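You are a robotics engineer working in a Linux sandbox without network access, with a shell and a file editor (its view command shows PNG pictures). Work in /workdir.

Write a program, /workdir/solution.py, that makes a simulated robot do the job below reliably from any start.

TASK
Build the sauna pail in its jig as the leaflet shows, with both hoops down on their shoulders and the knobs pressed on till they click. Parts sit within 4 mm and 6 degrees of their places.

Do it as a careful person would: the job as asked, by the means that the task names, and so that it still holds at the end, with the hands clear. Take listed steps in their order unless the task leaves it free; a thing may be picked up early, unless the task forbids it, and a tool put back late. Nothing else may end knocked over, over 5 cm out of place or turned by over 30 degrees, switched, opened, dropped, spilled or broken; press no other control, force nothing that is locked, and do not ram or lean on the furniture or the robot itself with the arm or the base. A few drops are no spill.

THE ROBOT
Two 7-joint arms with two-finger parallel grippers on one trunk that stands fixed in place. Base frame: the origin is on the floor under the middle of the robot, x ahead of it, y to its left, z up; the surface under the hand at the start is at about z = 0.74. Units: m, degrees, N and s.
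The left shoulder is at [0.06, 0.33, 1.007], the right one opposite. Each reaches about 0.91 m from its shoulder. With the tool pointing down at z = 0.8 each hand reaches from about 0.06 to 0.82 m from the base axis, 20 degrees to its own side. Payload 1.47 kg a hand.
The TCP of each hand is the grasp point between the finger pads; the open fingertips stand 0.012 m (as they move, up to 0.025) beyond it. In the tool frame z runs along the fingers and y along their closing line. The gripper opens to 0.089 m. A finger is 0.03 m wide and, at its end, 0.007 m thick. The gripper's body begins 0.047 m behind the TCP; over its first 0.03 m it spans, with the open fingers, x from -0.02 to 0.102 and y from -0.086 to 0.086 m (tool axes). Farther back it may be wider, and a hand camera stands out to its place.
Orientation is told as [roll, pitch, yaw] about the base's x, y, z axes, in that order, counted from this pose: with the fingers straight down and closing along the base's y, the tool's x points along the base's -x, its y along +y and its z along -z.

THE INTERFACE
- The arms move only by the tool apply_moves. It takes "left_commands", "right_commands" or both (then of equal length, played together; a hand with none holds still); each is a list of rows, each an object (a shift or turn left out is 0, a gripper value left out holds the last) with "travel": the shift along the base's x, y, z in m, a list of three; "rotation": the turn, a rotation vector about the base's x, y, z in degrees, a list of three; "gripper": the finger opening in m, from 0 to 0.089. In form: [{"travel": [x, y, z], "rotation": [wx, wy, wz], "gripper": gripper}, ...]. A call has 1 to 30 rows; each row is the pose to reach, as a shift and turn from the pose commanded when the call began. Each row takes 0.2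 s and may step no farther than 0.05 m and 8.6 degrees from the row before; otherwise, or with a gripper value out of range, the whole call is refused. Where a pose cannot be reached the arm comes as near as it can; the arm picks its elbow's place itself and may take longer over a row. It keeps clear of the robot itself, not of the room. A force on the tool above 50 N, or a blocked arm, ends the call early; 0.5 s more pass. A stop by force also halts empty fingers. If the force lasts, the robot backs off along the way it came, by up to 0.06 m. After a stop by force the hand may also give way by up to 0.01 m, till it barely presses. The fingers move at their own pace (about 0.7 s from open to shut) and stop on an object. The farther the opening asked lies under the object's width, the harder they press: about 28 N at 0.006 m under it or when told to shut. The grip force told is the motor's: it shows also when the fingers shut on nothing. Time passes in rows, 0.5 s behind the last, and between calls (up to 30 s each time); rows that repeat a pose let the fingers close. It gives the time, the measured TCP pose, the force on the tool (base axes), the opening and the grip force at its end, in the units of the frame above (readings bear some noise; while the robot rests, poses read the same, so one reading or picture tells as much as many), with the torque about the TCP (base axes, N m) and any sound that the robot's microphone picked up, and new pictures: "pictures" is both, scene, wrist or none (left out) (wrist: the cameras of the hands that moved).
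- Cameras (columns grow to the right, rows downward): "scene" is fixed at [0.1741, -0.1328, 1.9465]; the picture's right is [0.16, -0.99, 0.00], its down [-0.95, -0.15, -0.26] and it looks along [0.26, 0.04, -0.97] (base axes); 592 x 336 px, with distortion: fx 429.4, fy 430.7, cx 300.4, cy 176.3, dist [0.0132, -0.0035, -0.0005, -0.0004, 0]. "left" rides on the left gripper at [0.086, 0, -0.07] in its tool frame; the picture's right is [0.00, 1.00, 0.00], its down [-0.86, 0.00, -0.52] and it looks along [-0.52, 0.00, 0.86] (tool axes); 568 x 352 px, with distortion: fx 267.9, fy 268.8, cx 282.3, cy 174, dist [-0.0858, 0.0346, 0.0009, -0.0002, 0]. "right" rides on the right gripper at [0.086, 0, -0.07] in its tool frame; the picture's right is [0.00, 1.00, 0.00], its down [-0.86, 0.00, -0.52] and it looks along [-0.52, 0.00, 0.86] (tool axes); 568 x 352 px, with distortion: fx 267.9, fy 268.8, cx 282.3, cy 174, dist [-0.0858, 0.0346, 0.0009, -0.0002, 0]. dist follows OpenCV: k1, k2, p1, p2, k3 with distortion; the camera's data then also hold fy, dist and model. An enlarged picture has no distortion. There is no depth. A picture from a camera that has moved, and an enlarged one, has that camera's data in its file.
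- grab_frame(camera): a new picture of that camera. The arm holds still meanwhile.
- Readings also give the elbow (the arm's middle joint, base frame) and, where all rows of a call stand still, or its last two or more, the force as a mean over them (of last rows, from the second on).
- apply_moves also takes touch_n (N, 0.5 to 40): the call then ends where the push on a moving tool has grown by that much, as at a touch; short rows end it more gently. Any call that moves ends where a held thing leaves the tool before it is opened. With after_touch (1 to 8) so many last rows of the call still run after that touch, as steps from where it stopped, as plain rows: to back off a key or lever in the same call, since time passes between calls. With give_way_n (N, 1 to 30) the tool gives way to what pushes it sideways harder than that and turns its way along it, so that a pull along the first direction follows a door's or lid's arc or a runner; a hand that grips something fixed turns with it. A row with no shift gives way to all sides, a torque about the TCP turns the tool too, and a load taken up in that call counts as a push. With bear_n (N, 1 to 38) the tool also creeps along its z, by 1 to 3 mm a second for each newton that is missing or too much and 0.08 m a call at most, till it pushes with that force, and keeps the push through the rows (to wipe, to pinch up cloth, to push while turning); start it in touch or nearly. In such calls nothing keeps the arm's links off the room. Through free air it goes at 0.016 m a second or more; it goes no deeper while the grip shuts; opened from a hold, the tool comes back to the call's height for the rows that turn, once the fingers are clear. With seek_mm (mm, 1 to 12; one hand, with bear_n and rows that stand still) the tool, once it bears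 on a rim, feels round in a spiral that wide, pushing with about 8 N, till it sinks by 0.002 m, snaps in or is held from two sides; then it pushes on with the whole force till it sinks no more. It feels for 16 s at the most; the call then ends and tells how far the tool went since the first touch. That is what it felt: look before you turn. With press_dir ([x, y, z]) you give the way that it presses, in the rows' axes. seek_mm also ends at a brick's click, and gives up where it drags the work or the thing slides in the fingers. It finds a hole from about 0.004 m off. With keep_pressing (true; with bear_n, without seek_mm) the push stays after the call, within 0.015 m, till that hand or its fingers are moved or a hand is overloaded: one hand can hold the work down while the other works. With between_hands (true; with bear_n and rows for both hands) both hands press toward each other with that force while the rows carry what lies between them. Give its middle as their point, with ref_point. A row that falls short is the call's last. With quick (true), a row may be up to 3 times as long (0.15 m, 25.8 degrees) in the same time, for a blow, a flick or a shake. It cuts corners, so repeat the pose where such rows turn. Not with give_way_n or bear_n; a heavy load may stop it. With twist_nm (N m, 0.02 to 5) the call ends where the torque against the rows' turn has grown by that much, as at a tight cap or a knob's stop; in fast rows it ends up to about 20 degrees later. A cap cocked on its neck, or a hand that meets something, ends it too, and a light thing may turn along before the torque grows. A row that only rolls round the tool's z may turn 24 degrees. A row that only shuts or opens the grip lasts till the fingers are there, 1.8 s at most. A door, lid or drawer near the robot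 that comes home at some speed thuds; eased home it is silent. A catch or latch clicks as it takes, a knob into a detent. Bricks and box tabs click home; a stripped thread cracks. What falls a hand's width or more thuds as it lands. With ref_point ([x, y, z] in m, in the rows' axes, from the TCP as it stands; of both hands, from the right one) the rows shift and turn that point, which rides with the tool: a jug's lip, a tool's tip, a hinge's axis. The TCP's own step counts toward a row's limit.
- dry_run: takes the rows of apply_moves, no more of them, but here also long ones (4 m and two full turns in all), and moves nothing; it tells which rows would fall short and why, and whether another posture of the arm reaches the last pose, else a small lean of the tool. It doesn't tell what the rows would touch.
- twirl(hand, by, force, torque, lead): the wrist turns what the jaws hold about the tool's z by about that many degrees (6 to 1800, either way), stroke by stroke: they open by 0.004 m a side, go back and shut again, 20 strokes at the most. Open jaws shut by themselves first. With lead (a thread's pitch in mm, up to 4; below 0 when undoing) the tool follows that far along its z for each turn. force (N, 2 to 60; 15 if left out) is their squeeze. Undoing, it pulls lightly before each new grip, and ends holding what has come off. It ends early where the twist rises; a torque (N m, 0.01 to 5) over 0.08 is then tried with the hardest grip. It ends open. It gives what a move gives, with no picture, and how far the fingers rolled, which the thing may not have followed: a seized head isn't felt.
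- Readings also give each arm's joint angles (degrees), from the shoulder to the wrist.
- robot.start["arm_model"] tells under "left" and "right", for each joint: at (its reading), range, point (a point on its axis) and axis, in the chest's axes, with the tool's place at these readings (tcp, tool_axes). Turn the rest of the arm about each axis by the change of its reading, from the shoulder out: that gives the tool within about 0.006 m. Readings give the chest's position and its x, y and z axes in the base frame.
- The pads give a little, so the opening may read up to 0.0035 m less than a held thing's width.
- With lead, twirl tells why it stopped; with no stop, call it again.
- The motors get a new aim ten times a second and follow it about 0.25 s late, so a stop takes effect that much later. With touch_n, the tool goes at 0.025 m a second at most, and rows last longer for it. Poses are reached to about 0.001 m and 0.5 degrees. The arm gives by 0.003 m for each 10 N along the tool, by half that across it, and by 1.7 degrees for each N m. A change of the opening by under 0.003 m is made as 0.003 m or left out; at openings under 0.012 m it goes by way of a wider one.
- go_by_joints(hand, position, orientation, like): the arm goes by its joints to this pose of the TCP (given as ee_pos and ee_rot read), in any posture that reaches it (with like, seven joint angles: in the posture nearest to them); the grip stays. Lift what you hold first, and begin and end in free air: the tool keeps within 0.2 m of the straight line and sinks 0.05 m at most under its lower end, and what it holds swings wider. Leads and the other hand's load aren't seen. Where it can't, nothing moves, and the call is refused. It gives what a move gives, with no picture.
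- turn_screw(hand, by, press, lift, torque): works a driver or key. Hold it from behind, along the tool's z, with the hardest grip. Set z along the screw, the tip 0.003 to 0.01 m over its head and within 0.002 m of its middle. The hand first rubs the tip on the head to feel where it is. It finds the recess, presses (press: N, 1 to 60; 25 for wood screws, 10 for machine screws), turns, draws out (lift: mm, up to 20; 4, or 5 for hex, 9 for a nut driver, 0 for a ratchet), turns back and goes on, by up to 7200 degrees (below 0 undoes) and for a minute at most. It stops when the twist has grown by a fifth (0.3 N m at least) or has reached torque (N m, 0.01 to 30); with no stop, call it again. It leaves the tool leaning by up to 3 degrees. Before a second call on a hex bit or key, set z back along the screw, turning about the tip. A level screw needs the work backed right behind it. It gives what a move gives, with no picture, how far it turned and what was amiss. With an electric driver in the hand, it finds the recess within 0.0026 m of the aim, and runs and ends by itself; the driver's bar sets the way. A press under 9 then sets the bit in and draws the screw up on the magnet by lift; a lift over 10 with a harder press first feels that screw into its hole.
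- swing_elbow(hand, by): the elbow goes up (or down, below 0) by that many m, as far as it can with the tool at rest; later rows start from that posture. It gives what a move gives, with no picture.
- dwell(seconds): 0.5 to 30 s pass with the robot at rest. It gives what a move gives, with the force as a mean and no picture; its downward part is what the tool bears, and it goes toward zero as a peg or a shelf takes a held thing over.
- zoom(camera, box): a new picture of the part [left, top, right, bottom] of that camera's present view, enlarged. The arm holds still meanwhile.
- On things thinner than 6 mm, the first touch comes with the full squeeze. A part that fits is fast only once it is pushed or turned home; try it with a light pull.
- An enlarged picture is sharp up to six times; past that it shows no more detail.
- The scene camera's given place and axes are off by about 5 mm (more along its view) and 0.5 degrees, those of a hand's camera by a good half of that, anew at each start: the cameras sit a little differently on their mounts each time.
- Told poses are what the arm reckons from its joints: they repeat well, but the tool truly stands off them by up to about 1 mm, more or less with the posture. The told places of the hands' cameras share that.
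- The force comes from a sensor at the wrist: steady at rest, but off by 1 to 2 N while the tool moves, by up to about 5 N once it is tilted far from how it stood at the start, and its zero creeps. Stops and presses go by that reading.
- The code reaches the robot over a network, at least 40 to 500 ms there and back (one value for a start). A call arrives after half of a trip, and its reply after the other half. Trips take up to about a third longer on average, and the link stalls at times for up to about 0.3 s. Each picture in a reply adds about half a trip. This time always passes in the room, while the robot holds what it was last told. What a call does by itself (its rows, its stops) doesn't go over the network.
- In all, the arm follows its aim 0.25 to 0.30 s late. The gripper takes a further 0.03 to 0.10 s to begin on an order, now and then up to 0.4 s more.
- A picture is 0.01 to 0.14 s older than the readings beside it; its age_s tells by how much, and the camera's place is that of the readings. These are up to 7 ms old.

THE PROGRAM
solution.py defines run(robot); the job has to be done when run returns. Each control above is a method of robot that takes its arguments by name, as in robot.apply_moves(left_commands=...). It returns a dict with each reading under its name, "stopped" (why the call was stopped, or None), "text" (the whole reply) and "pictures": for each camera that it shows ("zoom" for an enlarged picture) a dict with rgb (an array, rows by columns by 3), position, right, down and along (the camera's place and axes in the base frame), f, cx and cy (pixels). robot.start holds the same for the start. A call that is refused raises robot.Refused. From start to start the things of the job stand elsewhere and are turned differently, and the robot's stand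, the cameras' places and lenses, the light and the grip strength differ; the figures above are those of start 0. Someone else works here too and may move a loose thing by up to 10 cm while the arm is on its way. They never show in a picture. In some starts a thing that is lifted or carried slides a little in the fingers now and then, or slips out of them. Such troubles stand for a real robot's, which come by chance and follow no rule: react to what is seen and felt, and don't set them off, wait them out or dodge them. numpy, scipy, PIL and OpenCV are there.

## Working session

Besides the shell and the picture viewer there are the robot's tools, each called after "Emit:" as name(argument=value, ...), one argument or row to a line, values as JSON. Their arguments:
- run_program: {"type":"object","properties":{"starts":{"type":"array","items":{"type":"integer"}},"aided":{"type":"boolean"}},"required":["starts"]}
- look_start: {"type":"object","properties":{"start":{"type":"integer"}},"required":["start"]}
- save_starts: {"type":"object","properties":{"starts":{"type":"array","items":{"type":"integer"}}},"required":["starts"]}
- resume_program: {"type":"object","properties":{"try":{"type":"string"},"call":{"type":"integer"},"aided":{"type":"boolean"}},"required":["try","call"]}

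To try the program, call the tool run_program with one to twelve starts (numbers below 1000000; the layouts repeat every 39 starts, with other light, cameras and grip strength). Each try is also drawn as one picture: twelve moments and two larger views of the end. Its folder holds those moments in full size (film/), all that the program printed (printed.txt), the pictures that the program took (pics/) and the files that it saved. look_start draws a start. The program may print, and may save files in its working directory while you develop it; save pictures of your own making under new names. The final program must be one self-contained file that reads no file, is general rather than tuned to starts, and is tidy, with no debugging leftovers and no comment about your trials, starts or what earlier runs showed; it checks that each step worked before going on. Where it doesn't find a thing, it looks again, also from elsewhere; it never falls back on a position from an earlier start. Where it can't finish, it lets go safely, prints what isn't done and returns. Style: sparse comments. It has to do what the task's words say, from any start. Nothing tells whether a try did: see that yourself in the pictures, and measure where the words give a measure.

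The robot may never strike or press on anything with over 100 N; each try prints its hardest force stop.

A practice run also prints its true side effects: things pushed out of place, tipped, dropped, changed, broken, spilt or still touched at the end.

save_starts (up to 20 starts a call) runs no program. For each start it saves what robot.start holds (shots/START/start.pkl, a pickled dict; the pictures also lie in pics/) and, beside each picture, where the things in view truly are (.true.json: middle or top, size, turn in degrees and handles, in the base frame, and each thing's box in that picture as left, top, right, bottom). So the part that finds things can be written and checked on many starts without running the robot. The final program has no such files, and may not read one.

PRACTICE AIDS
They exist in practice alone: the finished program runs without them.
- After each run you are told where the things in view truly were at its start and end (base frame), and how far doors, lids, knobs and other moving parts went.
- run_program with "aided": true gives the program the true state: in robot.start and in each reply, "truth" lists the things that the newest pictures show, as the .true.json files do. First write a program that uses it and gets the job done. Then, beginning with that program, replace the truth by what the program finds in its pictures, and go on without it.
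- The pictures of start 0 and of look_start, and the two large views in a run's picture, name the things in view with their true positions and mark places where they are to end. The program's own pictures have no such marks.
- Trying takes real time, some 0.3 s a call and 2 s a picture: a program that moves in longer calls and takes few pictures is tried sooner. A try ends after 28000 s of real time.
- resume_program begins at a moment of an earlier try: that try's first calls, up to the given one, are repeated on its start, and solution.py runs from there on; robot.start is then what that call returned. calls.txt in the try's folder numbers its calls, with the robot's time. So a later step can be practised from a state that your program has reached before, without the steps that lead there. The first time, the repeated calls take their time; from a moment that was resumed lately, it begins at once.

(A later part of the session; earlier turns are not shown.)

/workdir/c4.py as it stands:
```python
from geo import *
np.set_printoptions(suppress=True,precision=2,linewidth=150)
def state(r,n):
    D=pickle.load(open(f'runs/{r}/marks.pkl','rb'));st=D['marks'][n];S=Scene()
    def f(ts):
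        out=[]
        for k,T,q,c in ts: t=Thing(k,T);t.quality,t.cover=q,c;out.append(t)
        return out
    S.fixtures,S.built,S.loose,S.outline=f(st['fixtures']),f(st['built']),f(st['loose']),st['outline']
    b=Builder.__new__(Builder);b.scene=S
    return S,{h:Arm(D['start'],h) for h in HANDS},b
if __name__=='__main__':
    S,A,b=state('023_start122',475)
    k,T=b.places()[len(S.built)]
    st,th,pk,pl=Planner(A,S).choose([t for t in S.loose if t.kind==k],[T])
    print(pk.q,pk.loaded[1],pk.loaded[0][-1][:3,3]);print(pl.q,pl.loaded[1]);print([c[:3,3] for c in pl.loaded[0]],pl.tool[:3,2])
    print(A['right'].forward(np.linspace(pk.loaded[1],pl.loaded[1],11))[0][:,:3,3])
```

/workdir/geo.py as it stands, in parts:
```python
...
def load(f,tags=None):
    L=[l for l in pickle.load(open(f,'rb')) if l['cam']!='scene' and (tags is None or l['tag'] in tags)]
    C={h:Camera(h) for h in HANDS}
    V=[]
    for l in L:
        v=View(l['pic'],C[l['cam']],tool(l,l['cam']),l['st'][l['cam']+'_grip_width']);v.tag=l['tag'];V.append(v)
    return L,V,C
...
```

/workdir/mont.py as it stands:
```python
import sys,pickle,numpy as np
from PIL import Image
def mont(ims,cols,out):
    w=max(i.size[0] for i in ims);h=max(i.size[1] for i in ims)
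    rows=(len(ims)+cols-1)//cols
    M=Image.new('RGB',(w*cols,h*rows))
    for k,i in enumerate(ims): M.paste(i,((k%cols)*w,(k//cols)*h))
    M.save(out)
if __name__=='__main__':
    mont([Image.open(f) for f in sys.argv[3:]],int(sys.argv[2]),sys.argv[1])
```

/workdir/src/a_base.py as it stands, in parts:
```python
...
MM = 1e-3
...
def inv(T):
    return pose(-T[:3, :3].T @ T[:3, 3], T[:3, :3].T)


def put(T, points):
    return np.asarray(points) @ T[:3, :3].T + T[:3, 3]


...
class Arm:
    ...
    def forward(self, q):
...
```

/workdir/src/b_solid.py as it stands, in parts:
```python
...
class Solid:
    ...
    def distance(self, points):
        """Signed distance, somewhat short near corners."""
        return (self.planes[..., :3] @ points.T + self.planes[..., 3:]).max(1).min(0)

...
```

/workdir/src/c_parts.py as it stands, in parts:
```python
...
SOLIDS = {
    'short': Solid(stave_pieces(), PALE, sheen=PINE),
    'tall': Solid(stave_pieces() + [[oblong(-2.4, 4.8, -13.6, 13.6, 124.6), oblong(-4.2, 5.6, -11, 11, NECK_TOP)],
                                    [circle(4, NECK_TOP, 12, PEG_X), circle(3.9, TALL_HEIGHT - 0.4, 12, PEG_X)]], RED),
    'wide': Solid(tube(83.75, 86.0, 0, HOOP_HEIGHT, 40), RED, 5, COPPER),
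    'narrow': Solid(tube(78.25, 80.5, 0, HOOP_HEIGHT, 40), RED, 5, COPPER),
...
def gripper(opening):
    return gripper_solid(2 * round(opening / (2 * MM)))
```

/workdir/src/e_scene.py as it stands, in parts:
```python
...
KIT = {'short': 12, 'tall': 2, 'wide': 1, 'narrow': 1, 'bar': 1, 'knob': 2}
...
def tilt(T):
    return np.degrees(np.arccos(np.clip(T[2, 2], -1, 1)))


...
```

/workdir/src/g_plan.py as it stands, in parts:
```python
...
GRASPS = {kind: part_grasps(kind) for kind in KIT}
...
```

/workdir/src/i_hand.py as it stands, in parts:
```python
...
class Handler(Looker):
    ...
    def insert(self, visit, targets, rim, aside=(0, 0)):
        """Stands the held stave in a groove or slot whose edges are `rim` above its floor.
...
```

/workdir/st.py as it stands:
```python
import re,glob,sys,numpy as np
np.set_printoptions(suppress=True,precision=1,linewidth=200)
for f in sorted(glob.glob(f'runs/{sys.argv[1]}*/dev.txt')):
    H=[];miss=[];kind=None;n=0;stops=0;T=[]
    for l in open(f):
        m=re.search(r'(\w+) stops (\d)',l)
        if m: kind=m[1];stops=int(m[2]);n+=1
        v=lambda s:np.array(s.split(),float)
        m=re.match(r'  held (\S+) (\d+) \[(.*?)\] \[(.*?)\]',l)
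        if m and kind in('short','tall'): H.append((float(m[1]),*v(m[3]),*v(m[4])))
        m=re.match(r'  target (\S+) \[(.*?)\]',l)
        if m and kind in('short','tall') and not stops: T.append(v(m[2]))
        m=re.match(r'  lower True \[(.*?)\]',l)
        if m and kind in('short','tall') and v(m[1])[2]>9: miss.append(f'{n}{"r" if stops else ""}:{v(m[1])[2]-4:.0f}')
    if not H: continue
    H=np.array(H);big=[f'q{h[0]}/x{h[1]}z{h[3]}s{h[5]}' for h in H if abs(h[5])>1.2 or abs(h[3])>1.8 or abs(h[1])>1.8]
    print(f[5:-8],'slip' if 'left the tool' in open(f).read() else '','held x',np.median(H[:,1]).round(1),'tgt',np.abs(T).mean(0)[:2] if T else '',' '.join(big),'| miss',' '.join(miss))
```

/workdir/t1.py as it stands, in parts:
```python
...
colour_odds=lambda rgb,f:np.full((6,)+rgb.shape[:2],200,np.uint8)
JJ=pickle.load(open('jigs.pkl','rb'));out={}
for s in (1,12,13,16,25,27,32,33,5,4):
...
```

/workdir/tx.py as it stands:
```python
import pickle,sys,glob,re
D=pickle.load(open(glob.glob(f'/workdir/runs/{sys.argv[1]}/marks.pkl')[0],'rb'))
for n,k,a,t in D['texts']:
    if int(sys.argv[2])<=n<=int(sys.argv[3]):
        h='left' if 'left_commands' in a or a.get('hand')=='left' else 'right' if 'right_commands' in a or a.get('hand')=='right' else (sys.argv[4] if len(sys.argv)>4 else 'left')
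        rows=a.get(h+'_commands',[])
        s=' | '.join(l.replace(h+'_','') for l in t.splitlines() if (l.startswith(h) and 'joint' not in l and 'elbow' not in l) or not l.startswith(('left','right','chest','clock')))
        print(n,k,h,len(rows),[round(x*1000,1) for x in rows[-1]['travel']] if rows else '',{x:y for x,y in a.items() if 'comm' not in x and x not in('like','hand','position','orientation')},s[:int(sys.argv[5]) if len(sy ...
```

```bash
cd /workdir && python tx.py 024_start173 306 348 left 260 | cut -c1-330; ls runs/024_start173 | grep '^n0[12]'
```

```text
306 apply_moves left 1 [-0.2, 0.4, 0.2] {} ee_pos: [0.4985, 0.351, 0.8669] | ee_rot: [-1.9, 0.1, 66.4] | ft_force: [-0.2, 0.2, 0.3] | wrist_torque: [-0.03, -0.02, -0.01] | grip_width: 0.0412 | finger_force: 0.1
307 apply_moves left 1 [-0.8, -0.6, 0.0] {} ee_pos: [0.4968, 0.3504, 0.8668] | ee_rot: [-1.3, -0.4, 65.8] | ft_force: [-0.1, 0.2, -0.2] | wrist_torque: [-0.04, 0.0, -0.01] | grip_width: 0.0412 | finger_force: 0.2
308 apply_moves left 1 [0.0, 0.0, 0.0] {} ee_pos: [0.4969, 0.3504, 0.8669] | ee_rot: [-1.4, -0.4, 65.8] | ft_force: [-0.1, 0.1, -0.1] | mean force: [-0.11, 0.15, -0.14] | wrist_torque: [-0.02, -0.01, -0.01] | grip_width: 0.0112 | finger_force: 28.2
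309 apply_moves left 6 [0.8, -0.0, 30.0] {} ee_pos: [0.4977, 0.3505, 0.8975] | ee_rot: [-1.4, 0.1, 66.3] | ft_force: [-0.5, -0.2, -0.3] | wrist_torque: [0.02, -0.06, -0.02] | grip_width: 0.0112 | finger_force: 27.8
310 apply_moves left 10 [-0.5, 0.5, 229.0] {} ee_pos: [0.4969, 0.3507, 1.1259] | ee_rot: [-1.7, 0.0, 65.7] | ft_force: [-0.4, 0.1, -0.5] | mean force: [-0.67, 0.28, 0.01] | wrist_torque: [-0.03, -0.05, -0.01] | grip_width: 0.0112 | finger_force: 28.2
311 go_by_joints left 0  {} ee_pos: [0.5715, 0.0929, 1.1269] | ee_rot: [-1.8, 0.2, 128.5] | ft_force: [-0.5, 0.6, 0.1] | wrist_torque: [-0.11, -0.06, -0.02] | grip_width: 0.0112 | finger_force: 28.4
312 apply_moves left 8 [63.5, -78.5, -130.0] {} ee_pos: [0.6353, 0.0135, 1.0012] | ee_rot: [-1.7, 0.0, 128.9] | ft_force: [-0.5, -0.1, 6.5] | mean force: [-0.23, -0.2, 5.45] | wrist_torque: [0.04, -0.01, -0.01] | grip_width: 0.0112 | finger_force: 28.2
313 apply_moves left 1 [0.0, 0.0, -4.3] {} ee_pos: [0.6359, 0.0127, 1.0011] | ee_rot: [-1.8, 0.3, 128.9] | ft_force: [-0.6, -0.1, 10.4] | wrist_torque: [0.03, -0.02, -0.01] | grip_width: 0.0112 | finger_force: 28.0
314 dwell left 0  {'seconds': 0.5} ee_pos: [0.6358, 0.0127, 1.0011] | ee_rot: [-1.8, 0.3, 128.9] | ft_force: [-0.5, -0.3, 10.3] | mean force: [-0.46, -0.17, 10.33] | wrist_torque: [0.05, 0.0, -0.01] | grip_width: 0.0112 | finger_force: 28.2
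315 zoom left 0  {'camera': 'left', 'box': [96, 52, 484, 292]} 1.39 times; it has an f, cx and cy of its own
316 apply_moves left 3 [7.1, 4.3, -5.0] {} ee_pos: [0.6431, 0.0171, 1.0012] | ee_rot: [-1.1, 0.6, 128.8] | ft_force: [-0.3, -1.2, 16.3] | mean force: [-0.32, -1.21, 16.16] | wrist_torque: [-0.02, 0.08, 0.0] | grip_width: 0.0112 | finger_force: 27.8
317 apply_moves left 3 [-0.2, -0.1, -5.1] {} ee_pos: [0.6439, 0.0168, 0.9959] | ee_rot: [-2.1, -0.2, 128.7] | ft_force: [2.4, -1.4, 15.3] | mean force: [1.73, -1.43, 16.31] | wrist_torque: [0.15, -0.13, -0.05] | grip_width: 0.0112 | finger_force: 27.6
318 apply_moves left 19 [-1.0, 0.2, -94.2] {'touch_n': 4} ee_pos: [0.6453, 0.0158, 0.9951] | ee_rot: [-2.3, 0.2, 128.7] | ft_force: [-0.5, 0.0, -0.2] | wrist_torque: [-0.01, -0.07, -0.01] | grip_width: 0.0112 | finger_force: 28.0 | stopped in row 3 (left hand): the force on the tool changed by as much as was asked; t
319 apply_moves left 1 [0.0, 0.0, 1.0] {} ee_pos: [0.6452, 0.0163, 0.9955] | ee_rot: [-2.3, 0.2, 128.7] | ft_force: [-0.5, -0.1, -0.3] | wrist_torque: [0.01, -0.05, -0.01] | grip_width: 0.0112 | finger_force: 28.0
320 dwell left 0  {'seconds': 0.5} ee_pos: [0.6452, 0.0163, 0.9955] | ee_rot: [-2.3, 0.2, 128.7] | ft_force: [-0.4, -0.2, -0.2] | mean force: [-0.52, -0.18, -0.19] | wrist_torque: [0.03, -0.05, -0.01] | grip_width: 0.0112 | finger_force: 27.6
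321 zoom left 0  {'camera': 'left', 'box': [106, 55, 494, 296]} 1.39 times; it has an f, cx and cy of its own
322 apply_moves left 4 [3.5, 6.4, -0.4] {} ee_pos: [0.6482, 0.0233, 0.9954] | ee_rot: [-0.5, 8.4, 128.8] | ft_force: [-0.5, 0.0, -0.3] | mean force: [-0.34, -0.39, -0.45] | wrist_torque: [0.0, -0.06, 0.0] | grip_width: 0.0112 | finger_force: 27.9
323 apply_moves left 1 [0.5, -0.6, -0.3] {} ee_pos: [0.6493, 0.0229, 0.9953] | ee_rot: [-0.5, 8.4, 128.8] | ft_force: [-0.2, -0.1, -0.1] | wrist_torque: [0.01, -0.01, 0.0] | grip_width: 0.0112 | finger_force: 27.8
324 apply_moves left 19 [-0.6, -0.2, -94.6] {'touch_n': 4} ee_pos: [0.648, 0.0223, 0.9005] | ee_rot: [-0.1, 8.6, 128.4] | ft_force: [-0.6, -0.2, -0.2] | wrist_torque: [0.01, -0.08, 0.01] | grip_width: 0.0112 | finger_force: 27.7
325 apply_moves left 9 [-13.6, -7.3, -0.8] {} ee_pos: [0.6386, 0.0182, 0.9018] | ee_rot: [-1.7, 8.6, 128.7] | ft_force: [4.4, 2.6, 1.5] | wrist_torque: [0.37, -0.62, -0.11] | grip_width: 0.0115 | finger_force: 27.9
326 apply_moves left 3 [-4.2, -3.2, -2.1] {} ee_pos: [0.6359, 0.0165, 0.9024] | ee_rot: [-1.2, 8.5, 128.3] | ft_force: [5.7, 3.9, 3.6] | mean force: [5.98, 3.92, 3.45] | wrist_torque: [0.58, -0.78, -0.14] | grip_width: 0.0124 | finger_force: 28.6
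327 apply_moves left 21 [-1.5, -1.5, -31.3] {'touch_n': 4} ee_pos: [0.6373, 0.018, 0.9024] | ee_rot: [-2.0, 8.3, 128.3] | ft_force: [2.2, 1.7, 0.1] | wrist_torque: [0.23, -0.34, -0.06] | grip_width: 0.0115 | finger_force: 27.6 | stopped in row 4 (left hand): the force on the tool changed by as much as was asked; the c
328 apply_moves left 3 [-1.8, -2.1, -2.7] {} ee_pos: [0.6379, 0.0183, 0.9022] | ee_rot: [-1.2, 8.2, 128.5] | ft_force: [4.1, 4.2, 3.1] | wrist_torque: [0.6, -0.53, -0.12] | grip_width: 0.0115 | finger_force: 28.1
329 apply_moves left 3 [-2.4, -2.4, -2.5] {} ee_pos: [0.6369, 0.0172, 0.9019] | ee_rot: [-0.7, 8.5, 128.9] | ft_force: [5.3, 5.4, 4.7] | mean force: [5.07, 5.49, 4.78] | wrist_torque: [0.71, -0.6, -0.16] | grip_width: 0.0121 | finger_force: 27.9
330 apply_moves left 21 [-1.4, -1.3, -30.8] {'touch_n': 4} ee_pos: [0.6383, 0.0188, 0.9017] | ee_rot: [-1.5, 8.4, 128.8] | ft_force: [2.2, 1.9, 0.2] | wrist_torque: [0.24, -0.31, -0.07] | grip_width: 0.0115 | finger_force: 28.1 | stopped in row 4 (left hand): the force on the tool changed by as much as was asked; the 
331 apply_moves left 5 [-5.0, -4.6, -2.0] {} ee_pos: [0.6361, 0.0175, 0.9023] | ee_rot: [-1.5, 8.4, 128.4] | ft_force: [5.2, 4.4, 1.9] | wrist_torque: [0.53, -0.63, -0.14] | grip_width: 0.0121 | finger_force: 27.9
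332 apply_moves left 3 [-2.8, -3.3, -2.6] {} ee_pos: [0.6351, 0.0159, 0.9024] | ee_rot: [-0.6, 8.4, 128.9] | ft_force: [5.4, 6.0, 5.0] | mean force: [5.6, 6.13, 5.05] | wrist_torque: [0.85, -0.59, -0.17] | grip_width: 0.0128 | finger_force: 28.0
333 apply_moves left 21 [-1.8, -1.7, -31.3] {'touch_n': 4} ee_pos: [0.6372, 0.0176, 0.9023] | ee_rot: [-1.6, 8.4, 128.8] | ft_force: [2.8, 2.3, -0.1] | wrist_torque: [0.3, -0.36, -0.09] | grip_width: 0.0115 | finger_force: 28.1 | stopped in row 4 (left hand): the force on the tool changed by as much as was asked; the 
334 apply_moves left 10 [0.0, 0.0, 92.9] {} ee_pos: [0.6355, 0.0153, 0.9955] | ee_rot: [-0.6, 8.4, 128.9] | ft_force: [-0.3, -0.2, -0.2] | wrist_torque: [0.0, -0.03, -0.01] | grip_width: 0.0112 | finger_force: 27.9
335 dwell left 0  {'seconds': 0.5} ee_pos: [0.6355, 0.0154, 0.9951] | ee_rot: [-0.6, 8.4, 129.0] | ft_force: [-0.2, -0.2, -0.1] | mean force: [-0.24, -0.22, -0.07] | wrist_torque: [0.01, -0.03, 0.0] | grip_width: 0.0112 | finger_force: 27.5
336 zoom left 0  {'camera': 'left', 'box': [110, 80, 463, 299]} 1.54 times; it has an f, cx and cy of its own
337 apply_moves left 3 [19.8, 11.3, -0.8] {} ee_pos: [0.6548, 0.0266, 0.9943] | ee_rot: [-1.2, 10.7, 129.3] | ft_force: [-0.3, -0.4, -0.2] | mean force: [-0.19, -0.29, -0.03] | wrist_torque: [0.04, -0.03, 0.0] | grip_width: 0.0112 | finger_force: 27.9
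338 apply_moves left 1 [0.5, 0.1, 0.0] {} ee_pos: [0.6557, 0.026, 0.9941] | ee_rot: [-1.0, 10.2, 129.3] | ft_force: [-0.4, -0.4, 0.1] | wrist_torque: [0.05, -0.04, 0.01] | grip_width: 0.0112 | finger_force: 27.7
339 apply_moves left 19 [-0.4, 0.7, -94.2] {'touch_n': 4} ee_pos: [0.6552, 0.0271, 0.8997] | ee_rot: [-0.7, 10.8, 129.4] | ft_force: [-0.5, 0.0, -0.1] | wrist_torque: [-0.01, -0.05, 0.0] | grip_width: 0.0112 | finger_force: 28.1
340 apply_moves left 14 [-21.4, -11.9, -0.8] {} ee_pos: [0.6339, 0.015, 0.8993] | ee_rot: [-1.2, 10.6, 129.3] | ft_force: [-0.3, 0.0, 0.1] | wrist_torque: [-0.01, -0.03, 0.0] | grip_width: 0.0112 | finger_force: 27.9
341 apply_moves left 20 [-0.1, 0.2, -29.0] {'touch_n': 4} ee_pos: [0.6344, 0.0156, 0.8734] | ee_rot: [-1.2, 10.6, 129.3] | ft_force: [-0.3, -0.5, 0.8] | wrist_torque: [0.07, -0.05, 0.01] | grip_width: 0.0112 | finger_force: 28.2 | stopped in row 20 (left hand): the force on the tool changed by as much as was asked; t
342 apply_moves left 1 [0.0, 0.0, 0.0] {} ee_pos: [0.6345, 0.0155, 0.8734] | ee_rot: [-1.0, 10.2, 129.3] | ft_force: [-0.7, -0.4, 0.1] | mean force: [-0.59, -0.35, 0.37] | wrist_torque: [0.04, -0.09, 0.02] | grip_width: 0.02 | finger_force: 0.1
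343 apply_moves left 6 [-6.3, 6.3, 49.2] {} ee_pos: [0.6281, 0.0216, 0.9227] | ee_rot: [-1.0, 10.2, 129.3] | ft_force: [-0.3, -0.1, 0.3] | wrist_torque: [0.01, -0.04, 0.0] | grip_width: 0.02 | finger_force: 0.1
344 dwell left 0  {'seconds': 0.5} ee_pos: [0.6281, 0.0216, 0.9223] | ee_rot: [-1.0, 10.2, 129.3] | ft_force: [-0.3, -0.3, 0.3] | mean force: [-0.34, -0.29, 0.25] | wrist_torque: [0.03, -0.04, 0.0] | grip_width: 0.02 | finger_force: 0.1
345 grab_frame left 0  {'camera': 'left'} taken
346 apply_moves left 6 [-27.0, 10.4, 103.1] {} ee_pos: [0.6007, 0.0326, 1.0244] | ee_rot: [-1.5, 0.2, 128.7] | ft_force: [-0.4, 0.1, 0.1] | wrist_torque: [-0.02, -0.04, -0.02] | grip_width: 0.02 | finger_force: 0.0
347 go_by_joints left 0  {} ee_pos: [0.4021, 0.0825, 1.0256] | ee_rot: [1.4, 0.2, 86.8] | ft_force: [-0.6, 0.0, 0.3] | wrist_torque: [0.0, -0.07, -0.01] | grip_width: 0.02 | finger_force: 0.1
348 dwell left 0  {'seconds': 0.5} ee_pos: [0.4021, 0.0826, 1.0255] | ee_rot: [1.5, 0.1, 86.8] | ft_force: [-0.3, 0.0, 0.4] | mean force: [-0.22, 0.03, 0.26] | wrist_torque: [0.0, -0.03, -0.01] | grip_width: 0.02 | finger_force: 0.0
n010_held.jpg
n011_target.jpg
n012_placed.jpg
n013_pick.jpg
n014_held.jpg
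n015_target.jpg
n016_placed.jpg
n017_pick.jpg
n018_held.jpg
n019_target.jpg
n020_placed.jpg
n021_pick.jpg
n022_held.jpg
n023_target.jpg
n024_held.jpg
n025_target.jpg
n026_held.jpg
n027_target.jpg
n028_placed.jpg
n029_pick.jpg
```

```bash
cd /workdir && python -c "
from mont import mont
from PIL import Image
mont([Image.open('runs/024_start173/'+f+'.jpg').resize((640,396)) for f in ('n020_placed','n022_held','n026_held','n028_placed')],2,'v/a.png')"
```

```text
(no output)
```

View /workdir/v/a.png

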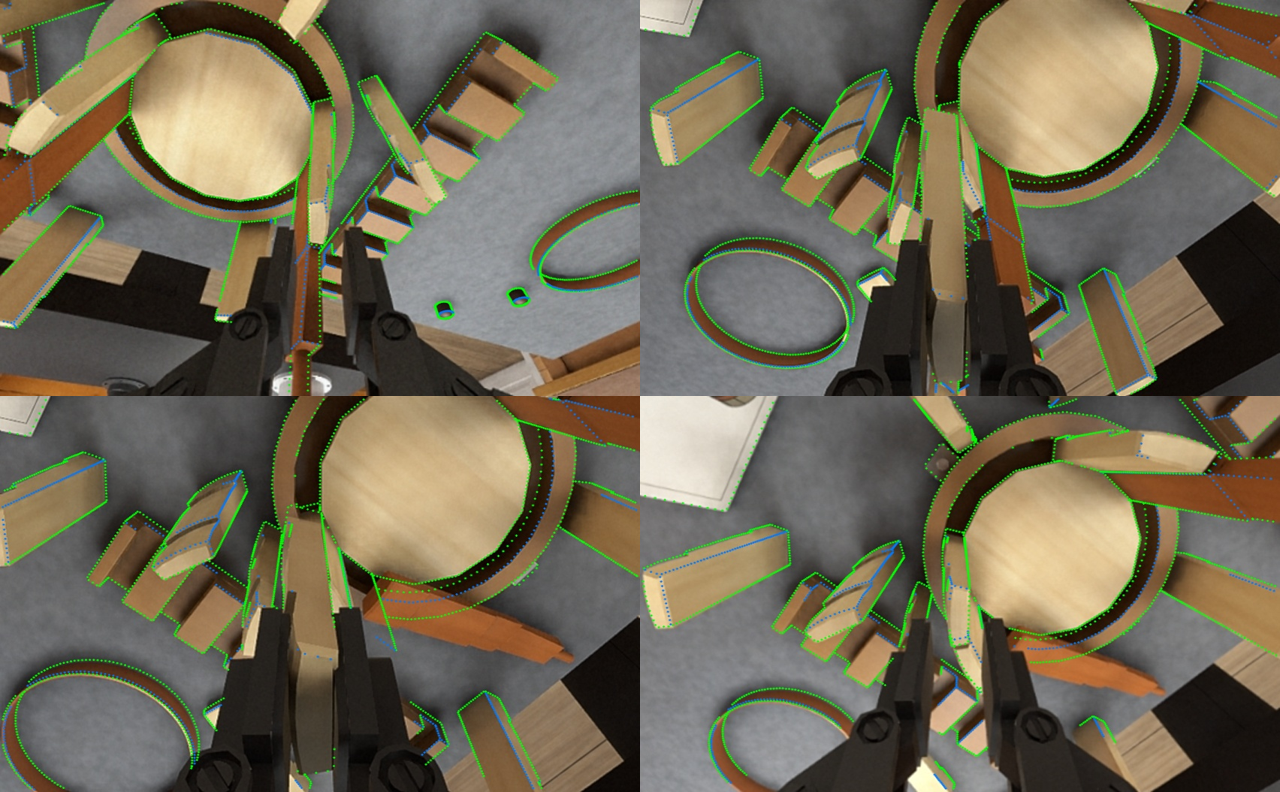

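```bash
cd /workdir && cat > /tmp/a.py <<'E'
import sys;sys.path.insert(0,'/workdir')
from c4 import *
np.set_printoptions(precision=3)
S,A,b=state('024_start173',295)
a=A['left'];print(a.at,a.range.T);print(a.point);print(a.axis);print(a.tool)
for e in (0,10,15,20,25,30,35,40,50,60):
    T,p,_=a.forward([0,-30,0,e,0,80,0]);print(e,np.linalg.norm(p[0,4]-p[0,1]).round(4),end='; ')
print()
for k in KIT:
    bad=[(round(g.width/MM),round(g.T[2,3]/MM),round(180-tilt(g.T))) for g in GRASPS[k] if (gripper(g.width+0.006).distance(put(inv(g.T),SOLIDS[k].skin)).min()<0.001)]
    print(k,len(GRASPS[k]),bad)
print([(s,np.round(v,2)) for s,v in list(pickle.load(open('jigs.pkl','rb')).items())[:3]])
E
python /tmp/a.py; ls runs/*/marks.pkl | wc -l; ls runs/02[1-4]*/marks.pkl | tr '\n' ' '
```

```text
[  35.18  -27.92  -16.28  125.27   -7.48   81.87 -158.09] [[-175. -116. -175.   -3. -175.  -95. -175.]
 [ 175.  118.  175.  181.  175.  178.  175.]]
[[ 0.06   0.33   1.007]
 [ 0.06   0.33   1.007]
 [-0.052  0.409  1.266]
 [-0.007  0.396  1.289]
 [ 0.321  0.275  1.317]
 [ 0.321  0.275  1.317]
 [ 0.392  0.247  1.219]]
[[ 0.     0.    -1.   ]
 [ 0.576  0.817  0.   ]
 [ 0.383 -0.27  -0.884]
 [ 0.351  0.927 -0.131]
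 [-0.919  0.368  0.143]
 [ 0.371  0.929 -0.003]
 [ 0.003  0.002  1.   ]]
[[-1.    -0.002 -0.003  0.391]
 [-0.002  1.    -0.002  0.246]
 [ 0.003 -0.002 -1.     1.069]
 [ 0.     0.     0.     1.   ]]
0 0.636; 10 0.6448; 15 0.6473; 20 0.6487; 25 0.6488; 30 0.6476; 35 0.6453; 40 0.6417; 50 0.6309; 60 0.6154; 
short 178 [(12, 97, 115), (12, 97, 115), (12, 97, 115), (12, 97, 115), (15, 58, 42), (15, 55, 54), (15, 50, 70), (15, 42, 90), (15, 33, 115), (15, 58, 42), (15, 55, 54), (15, 50, 70), (15, 42, 90), (15, 33, 115), (15, 58, 42), (15, 55, 54), (15, 50, 70), (15, 42, 90), (15, 33, 115), (15, 58, 42), (15, 55, 54), (15, 50, 70), (15, 42, 90), (15, 33, 115)]
tall 178 [(14, 88, 42), (14, 88, 42), (36, 98, 30), (36, 100, 42), (12, 97, 115), (12, 97, 115), (12, 97, 115), (12, 97, 115), (34, 130, 15), (34, 130, 15), (34, 130, 15), (34, 130, 15), (15, 58, 42), (15, 55, 54), (15, 50, 70), (15, 42, 90), (15, 33, 115), (15, 58, 42), (15, 55, 54), (15, 50, 70), (15, 42, 90), (15, 33, 115), (15, 58, 42), (15, 55, 54), (15, 50, 70), (15, 42, 90), (15, 33, 115), (15, 58, 42), (15, 55, 54), (15, 50, 70), (15, 42, 90), (15, 33, 115), (36, 67, 30), (36, 60, 42), (36, 82, 30), (36, 70, 42)]
wide 2 []
narrow 2 []
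bar 15 []
knob 15 []
[(0, array([527.34, -79.93,  -0.38])), (1, array([ 482.05, -129.75,    0.38])), (2, array([ 478.15, -132.26,   -0.01]))]
27
runs/021_start43/marks.pkl runs/021_start45/marks.pkl runs/021_start46/marks.pkl runs/021_start47/marks.pkl runs/021_start48/marks.pkl runs/021_start53/marks.pkl runs/022_start54/marks.pkl runs/022_start58/marks.pkl runs/022_start59/marks.pkl runs/022_start60/marks.pkl runs/022_start61/marks.pkl runs/022_start82/marks.pkl runs/022_start86/marks.pkl runs/022_start92/marks.pkl runs/023_start119/marks.pkl runs/023_start122/marks.pkl runs/023_start127/marks.pkl runs/023_start130/marks.pkl runs/023_start135/marks.pkl runs/024_start156/marks.pkl runs/024_start167/marks.pkl runs/024_start173/marks.pkl runs/024_start179/marks.pkl runs/024_start180/marks.pkl runs/024_start182/marks.pkl runs/024_start186/marks.pkl 
```

```bash
cd /workdir && python st.py '02[234]' | sed 's/q[0-9.]*\/x//g' | cut -c1-260; python -c "
import json;t=json.load(open('shots/12/pics/000_scene.true.json'))['things'];print([x for x in t if 'stave' in x['name']][:2]);print([x for x in t if 'stave' in x['name'] and x['centre'][2]<0.79])"
```

```text
022_start54  held x -0.6 tgt [0.3 0.4] -1.5z2.5s-0.1 0.3z-0.0s-1.6 | miss 
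022_start58  held x -0.6 tgt [0.4 0.9] -0.3z0.0s1.5 | miss 2:17
022_start59  held x -0.2 tgt [0.4 0.6] -0.4z1.9s-0.3 | miss 
022_start60 slip held x -0.4 tgt [0.3 0.7] 0.4z2.0s0.4 -1.5z-1.0s1.4 -0.7z-0.3s-1.6 -1.3z-0.7s2.6 | miss 5:18
022_start61 slip held x -0.6 tgt [0.3 0.5] -1.5z8.9s-0.1 | miss 
022_start86  held x -0.3 tgt [0.2 0.6] -1.6z2.7s-0.2 -0.4z0.4s1.7 | miss 
022_start92  held x -0.6 tgt [0.2 0.7] 2.0z-0.5s2.5 2.4z6.1s-6.7 | miss 10:19 10:20 10:19
023_start119  held x -0.6 tgt [0.2 0.6] 0.9z-0.5s-1.8 -1.5z2.3s0.0 -0.3z-0.0s1.4 | miss 14r:17 14r:17 14r:17
023_start122 slip held x -0.3 tgt [0.7 0.9] -1.6z-1.3s2.0 1.0z-0.1s1.4 | miss 
023_start127  held x -0.4 tgt [0.4 0.5]  | miss 
023_start130  held x -0.4 tgt [0.3 0.3] -2.0z1.7s1.1 -2.4z0.9s-1.1 | miss 
023_start135  held x -0.7 tgt [0.2 0.5]  | miss 17:64
024_start156  held x -0.5 tgt [0.3 0.9] -2.0z0.7s0.8 | miss 12:24
024_start167  held x -0.5 tgt [0.3 0.8] 0.5z0.6s-1.7 -1.0z-0.4s2.2 | miss 
024_start173 slip held x -0.5 tgt [0.5 0.5] -1.5z-0.0s-3.6 -0.5z-1.3s-1.5 0.2z-0.8s-8.4 -0.1z-0.7s-2.1 -0.0z-2.8s-2.6 -2.6z2.3s-1.2 | miss 7:89 7:27 7:26 7:27 10r:16 10r:16 10r:15 10r:16 10r:16 10r:18 10r:15
024_start179  held x -0.6 tgt [0.6 0.6]  | miss 
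024_start180 slip held x -0.6 tgt [0.7 0.5]  | miss 
024_start182  held x -0.8 tgt [0.5 0.8] -0.9z-0.8s-1.7 -0.2z0.2s-1.6 -0.6z-0.2s4.4 | miss 4:19 4:19 4:19 13:16 13:17 13:16 13:16 13:17 13:15 13:17 15r:6
024_start186  held x -0.7 tgt [0.3 0.4]  | miss 13r:18 13r:17 13r:19 13r:18 13r:18 13r:17 13r:17 14r:5
[{'name': 'tall brown stave', 'centre': [0.359, -0.366, 0.839], 'size': [0.022, 0.038, 0.199], 'yaw': 16.0, 'tilt': 0, 'foot_top_z': [0.74, 0.939], 'box': [350, 182, 367, 209]}, {'name': 'short pale stave', 'centre': [0.34, -0.557, 0.802], 'size': [0.02, 0.038, 0.125], 'yaw': -162.0, 'tilt': 0, 'foot_top_z': [0.74, 0.865], 'box': [405, 181, 422, 203]}]
[{'name': 'short pale stave', 'centre': [0.298, -0.053, 0.749], 'size': [0.02, 0.038, 0.125], 'yaw': -87.0, 'tilt': 88, 'foot_top_z': [0.737, 0.76], 'box': [252, 231, 291, 252]}, {'name': 'short pale stave', 'centre': [0.529, -0.006, 0.765], 'size': [0.02, 0.038, 0.125], 'yaw': -93.0, 'tilt': 78, 'foot_top_z': [0.735, 0.795], 'box': [235, 169, 257, 199]}]
```

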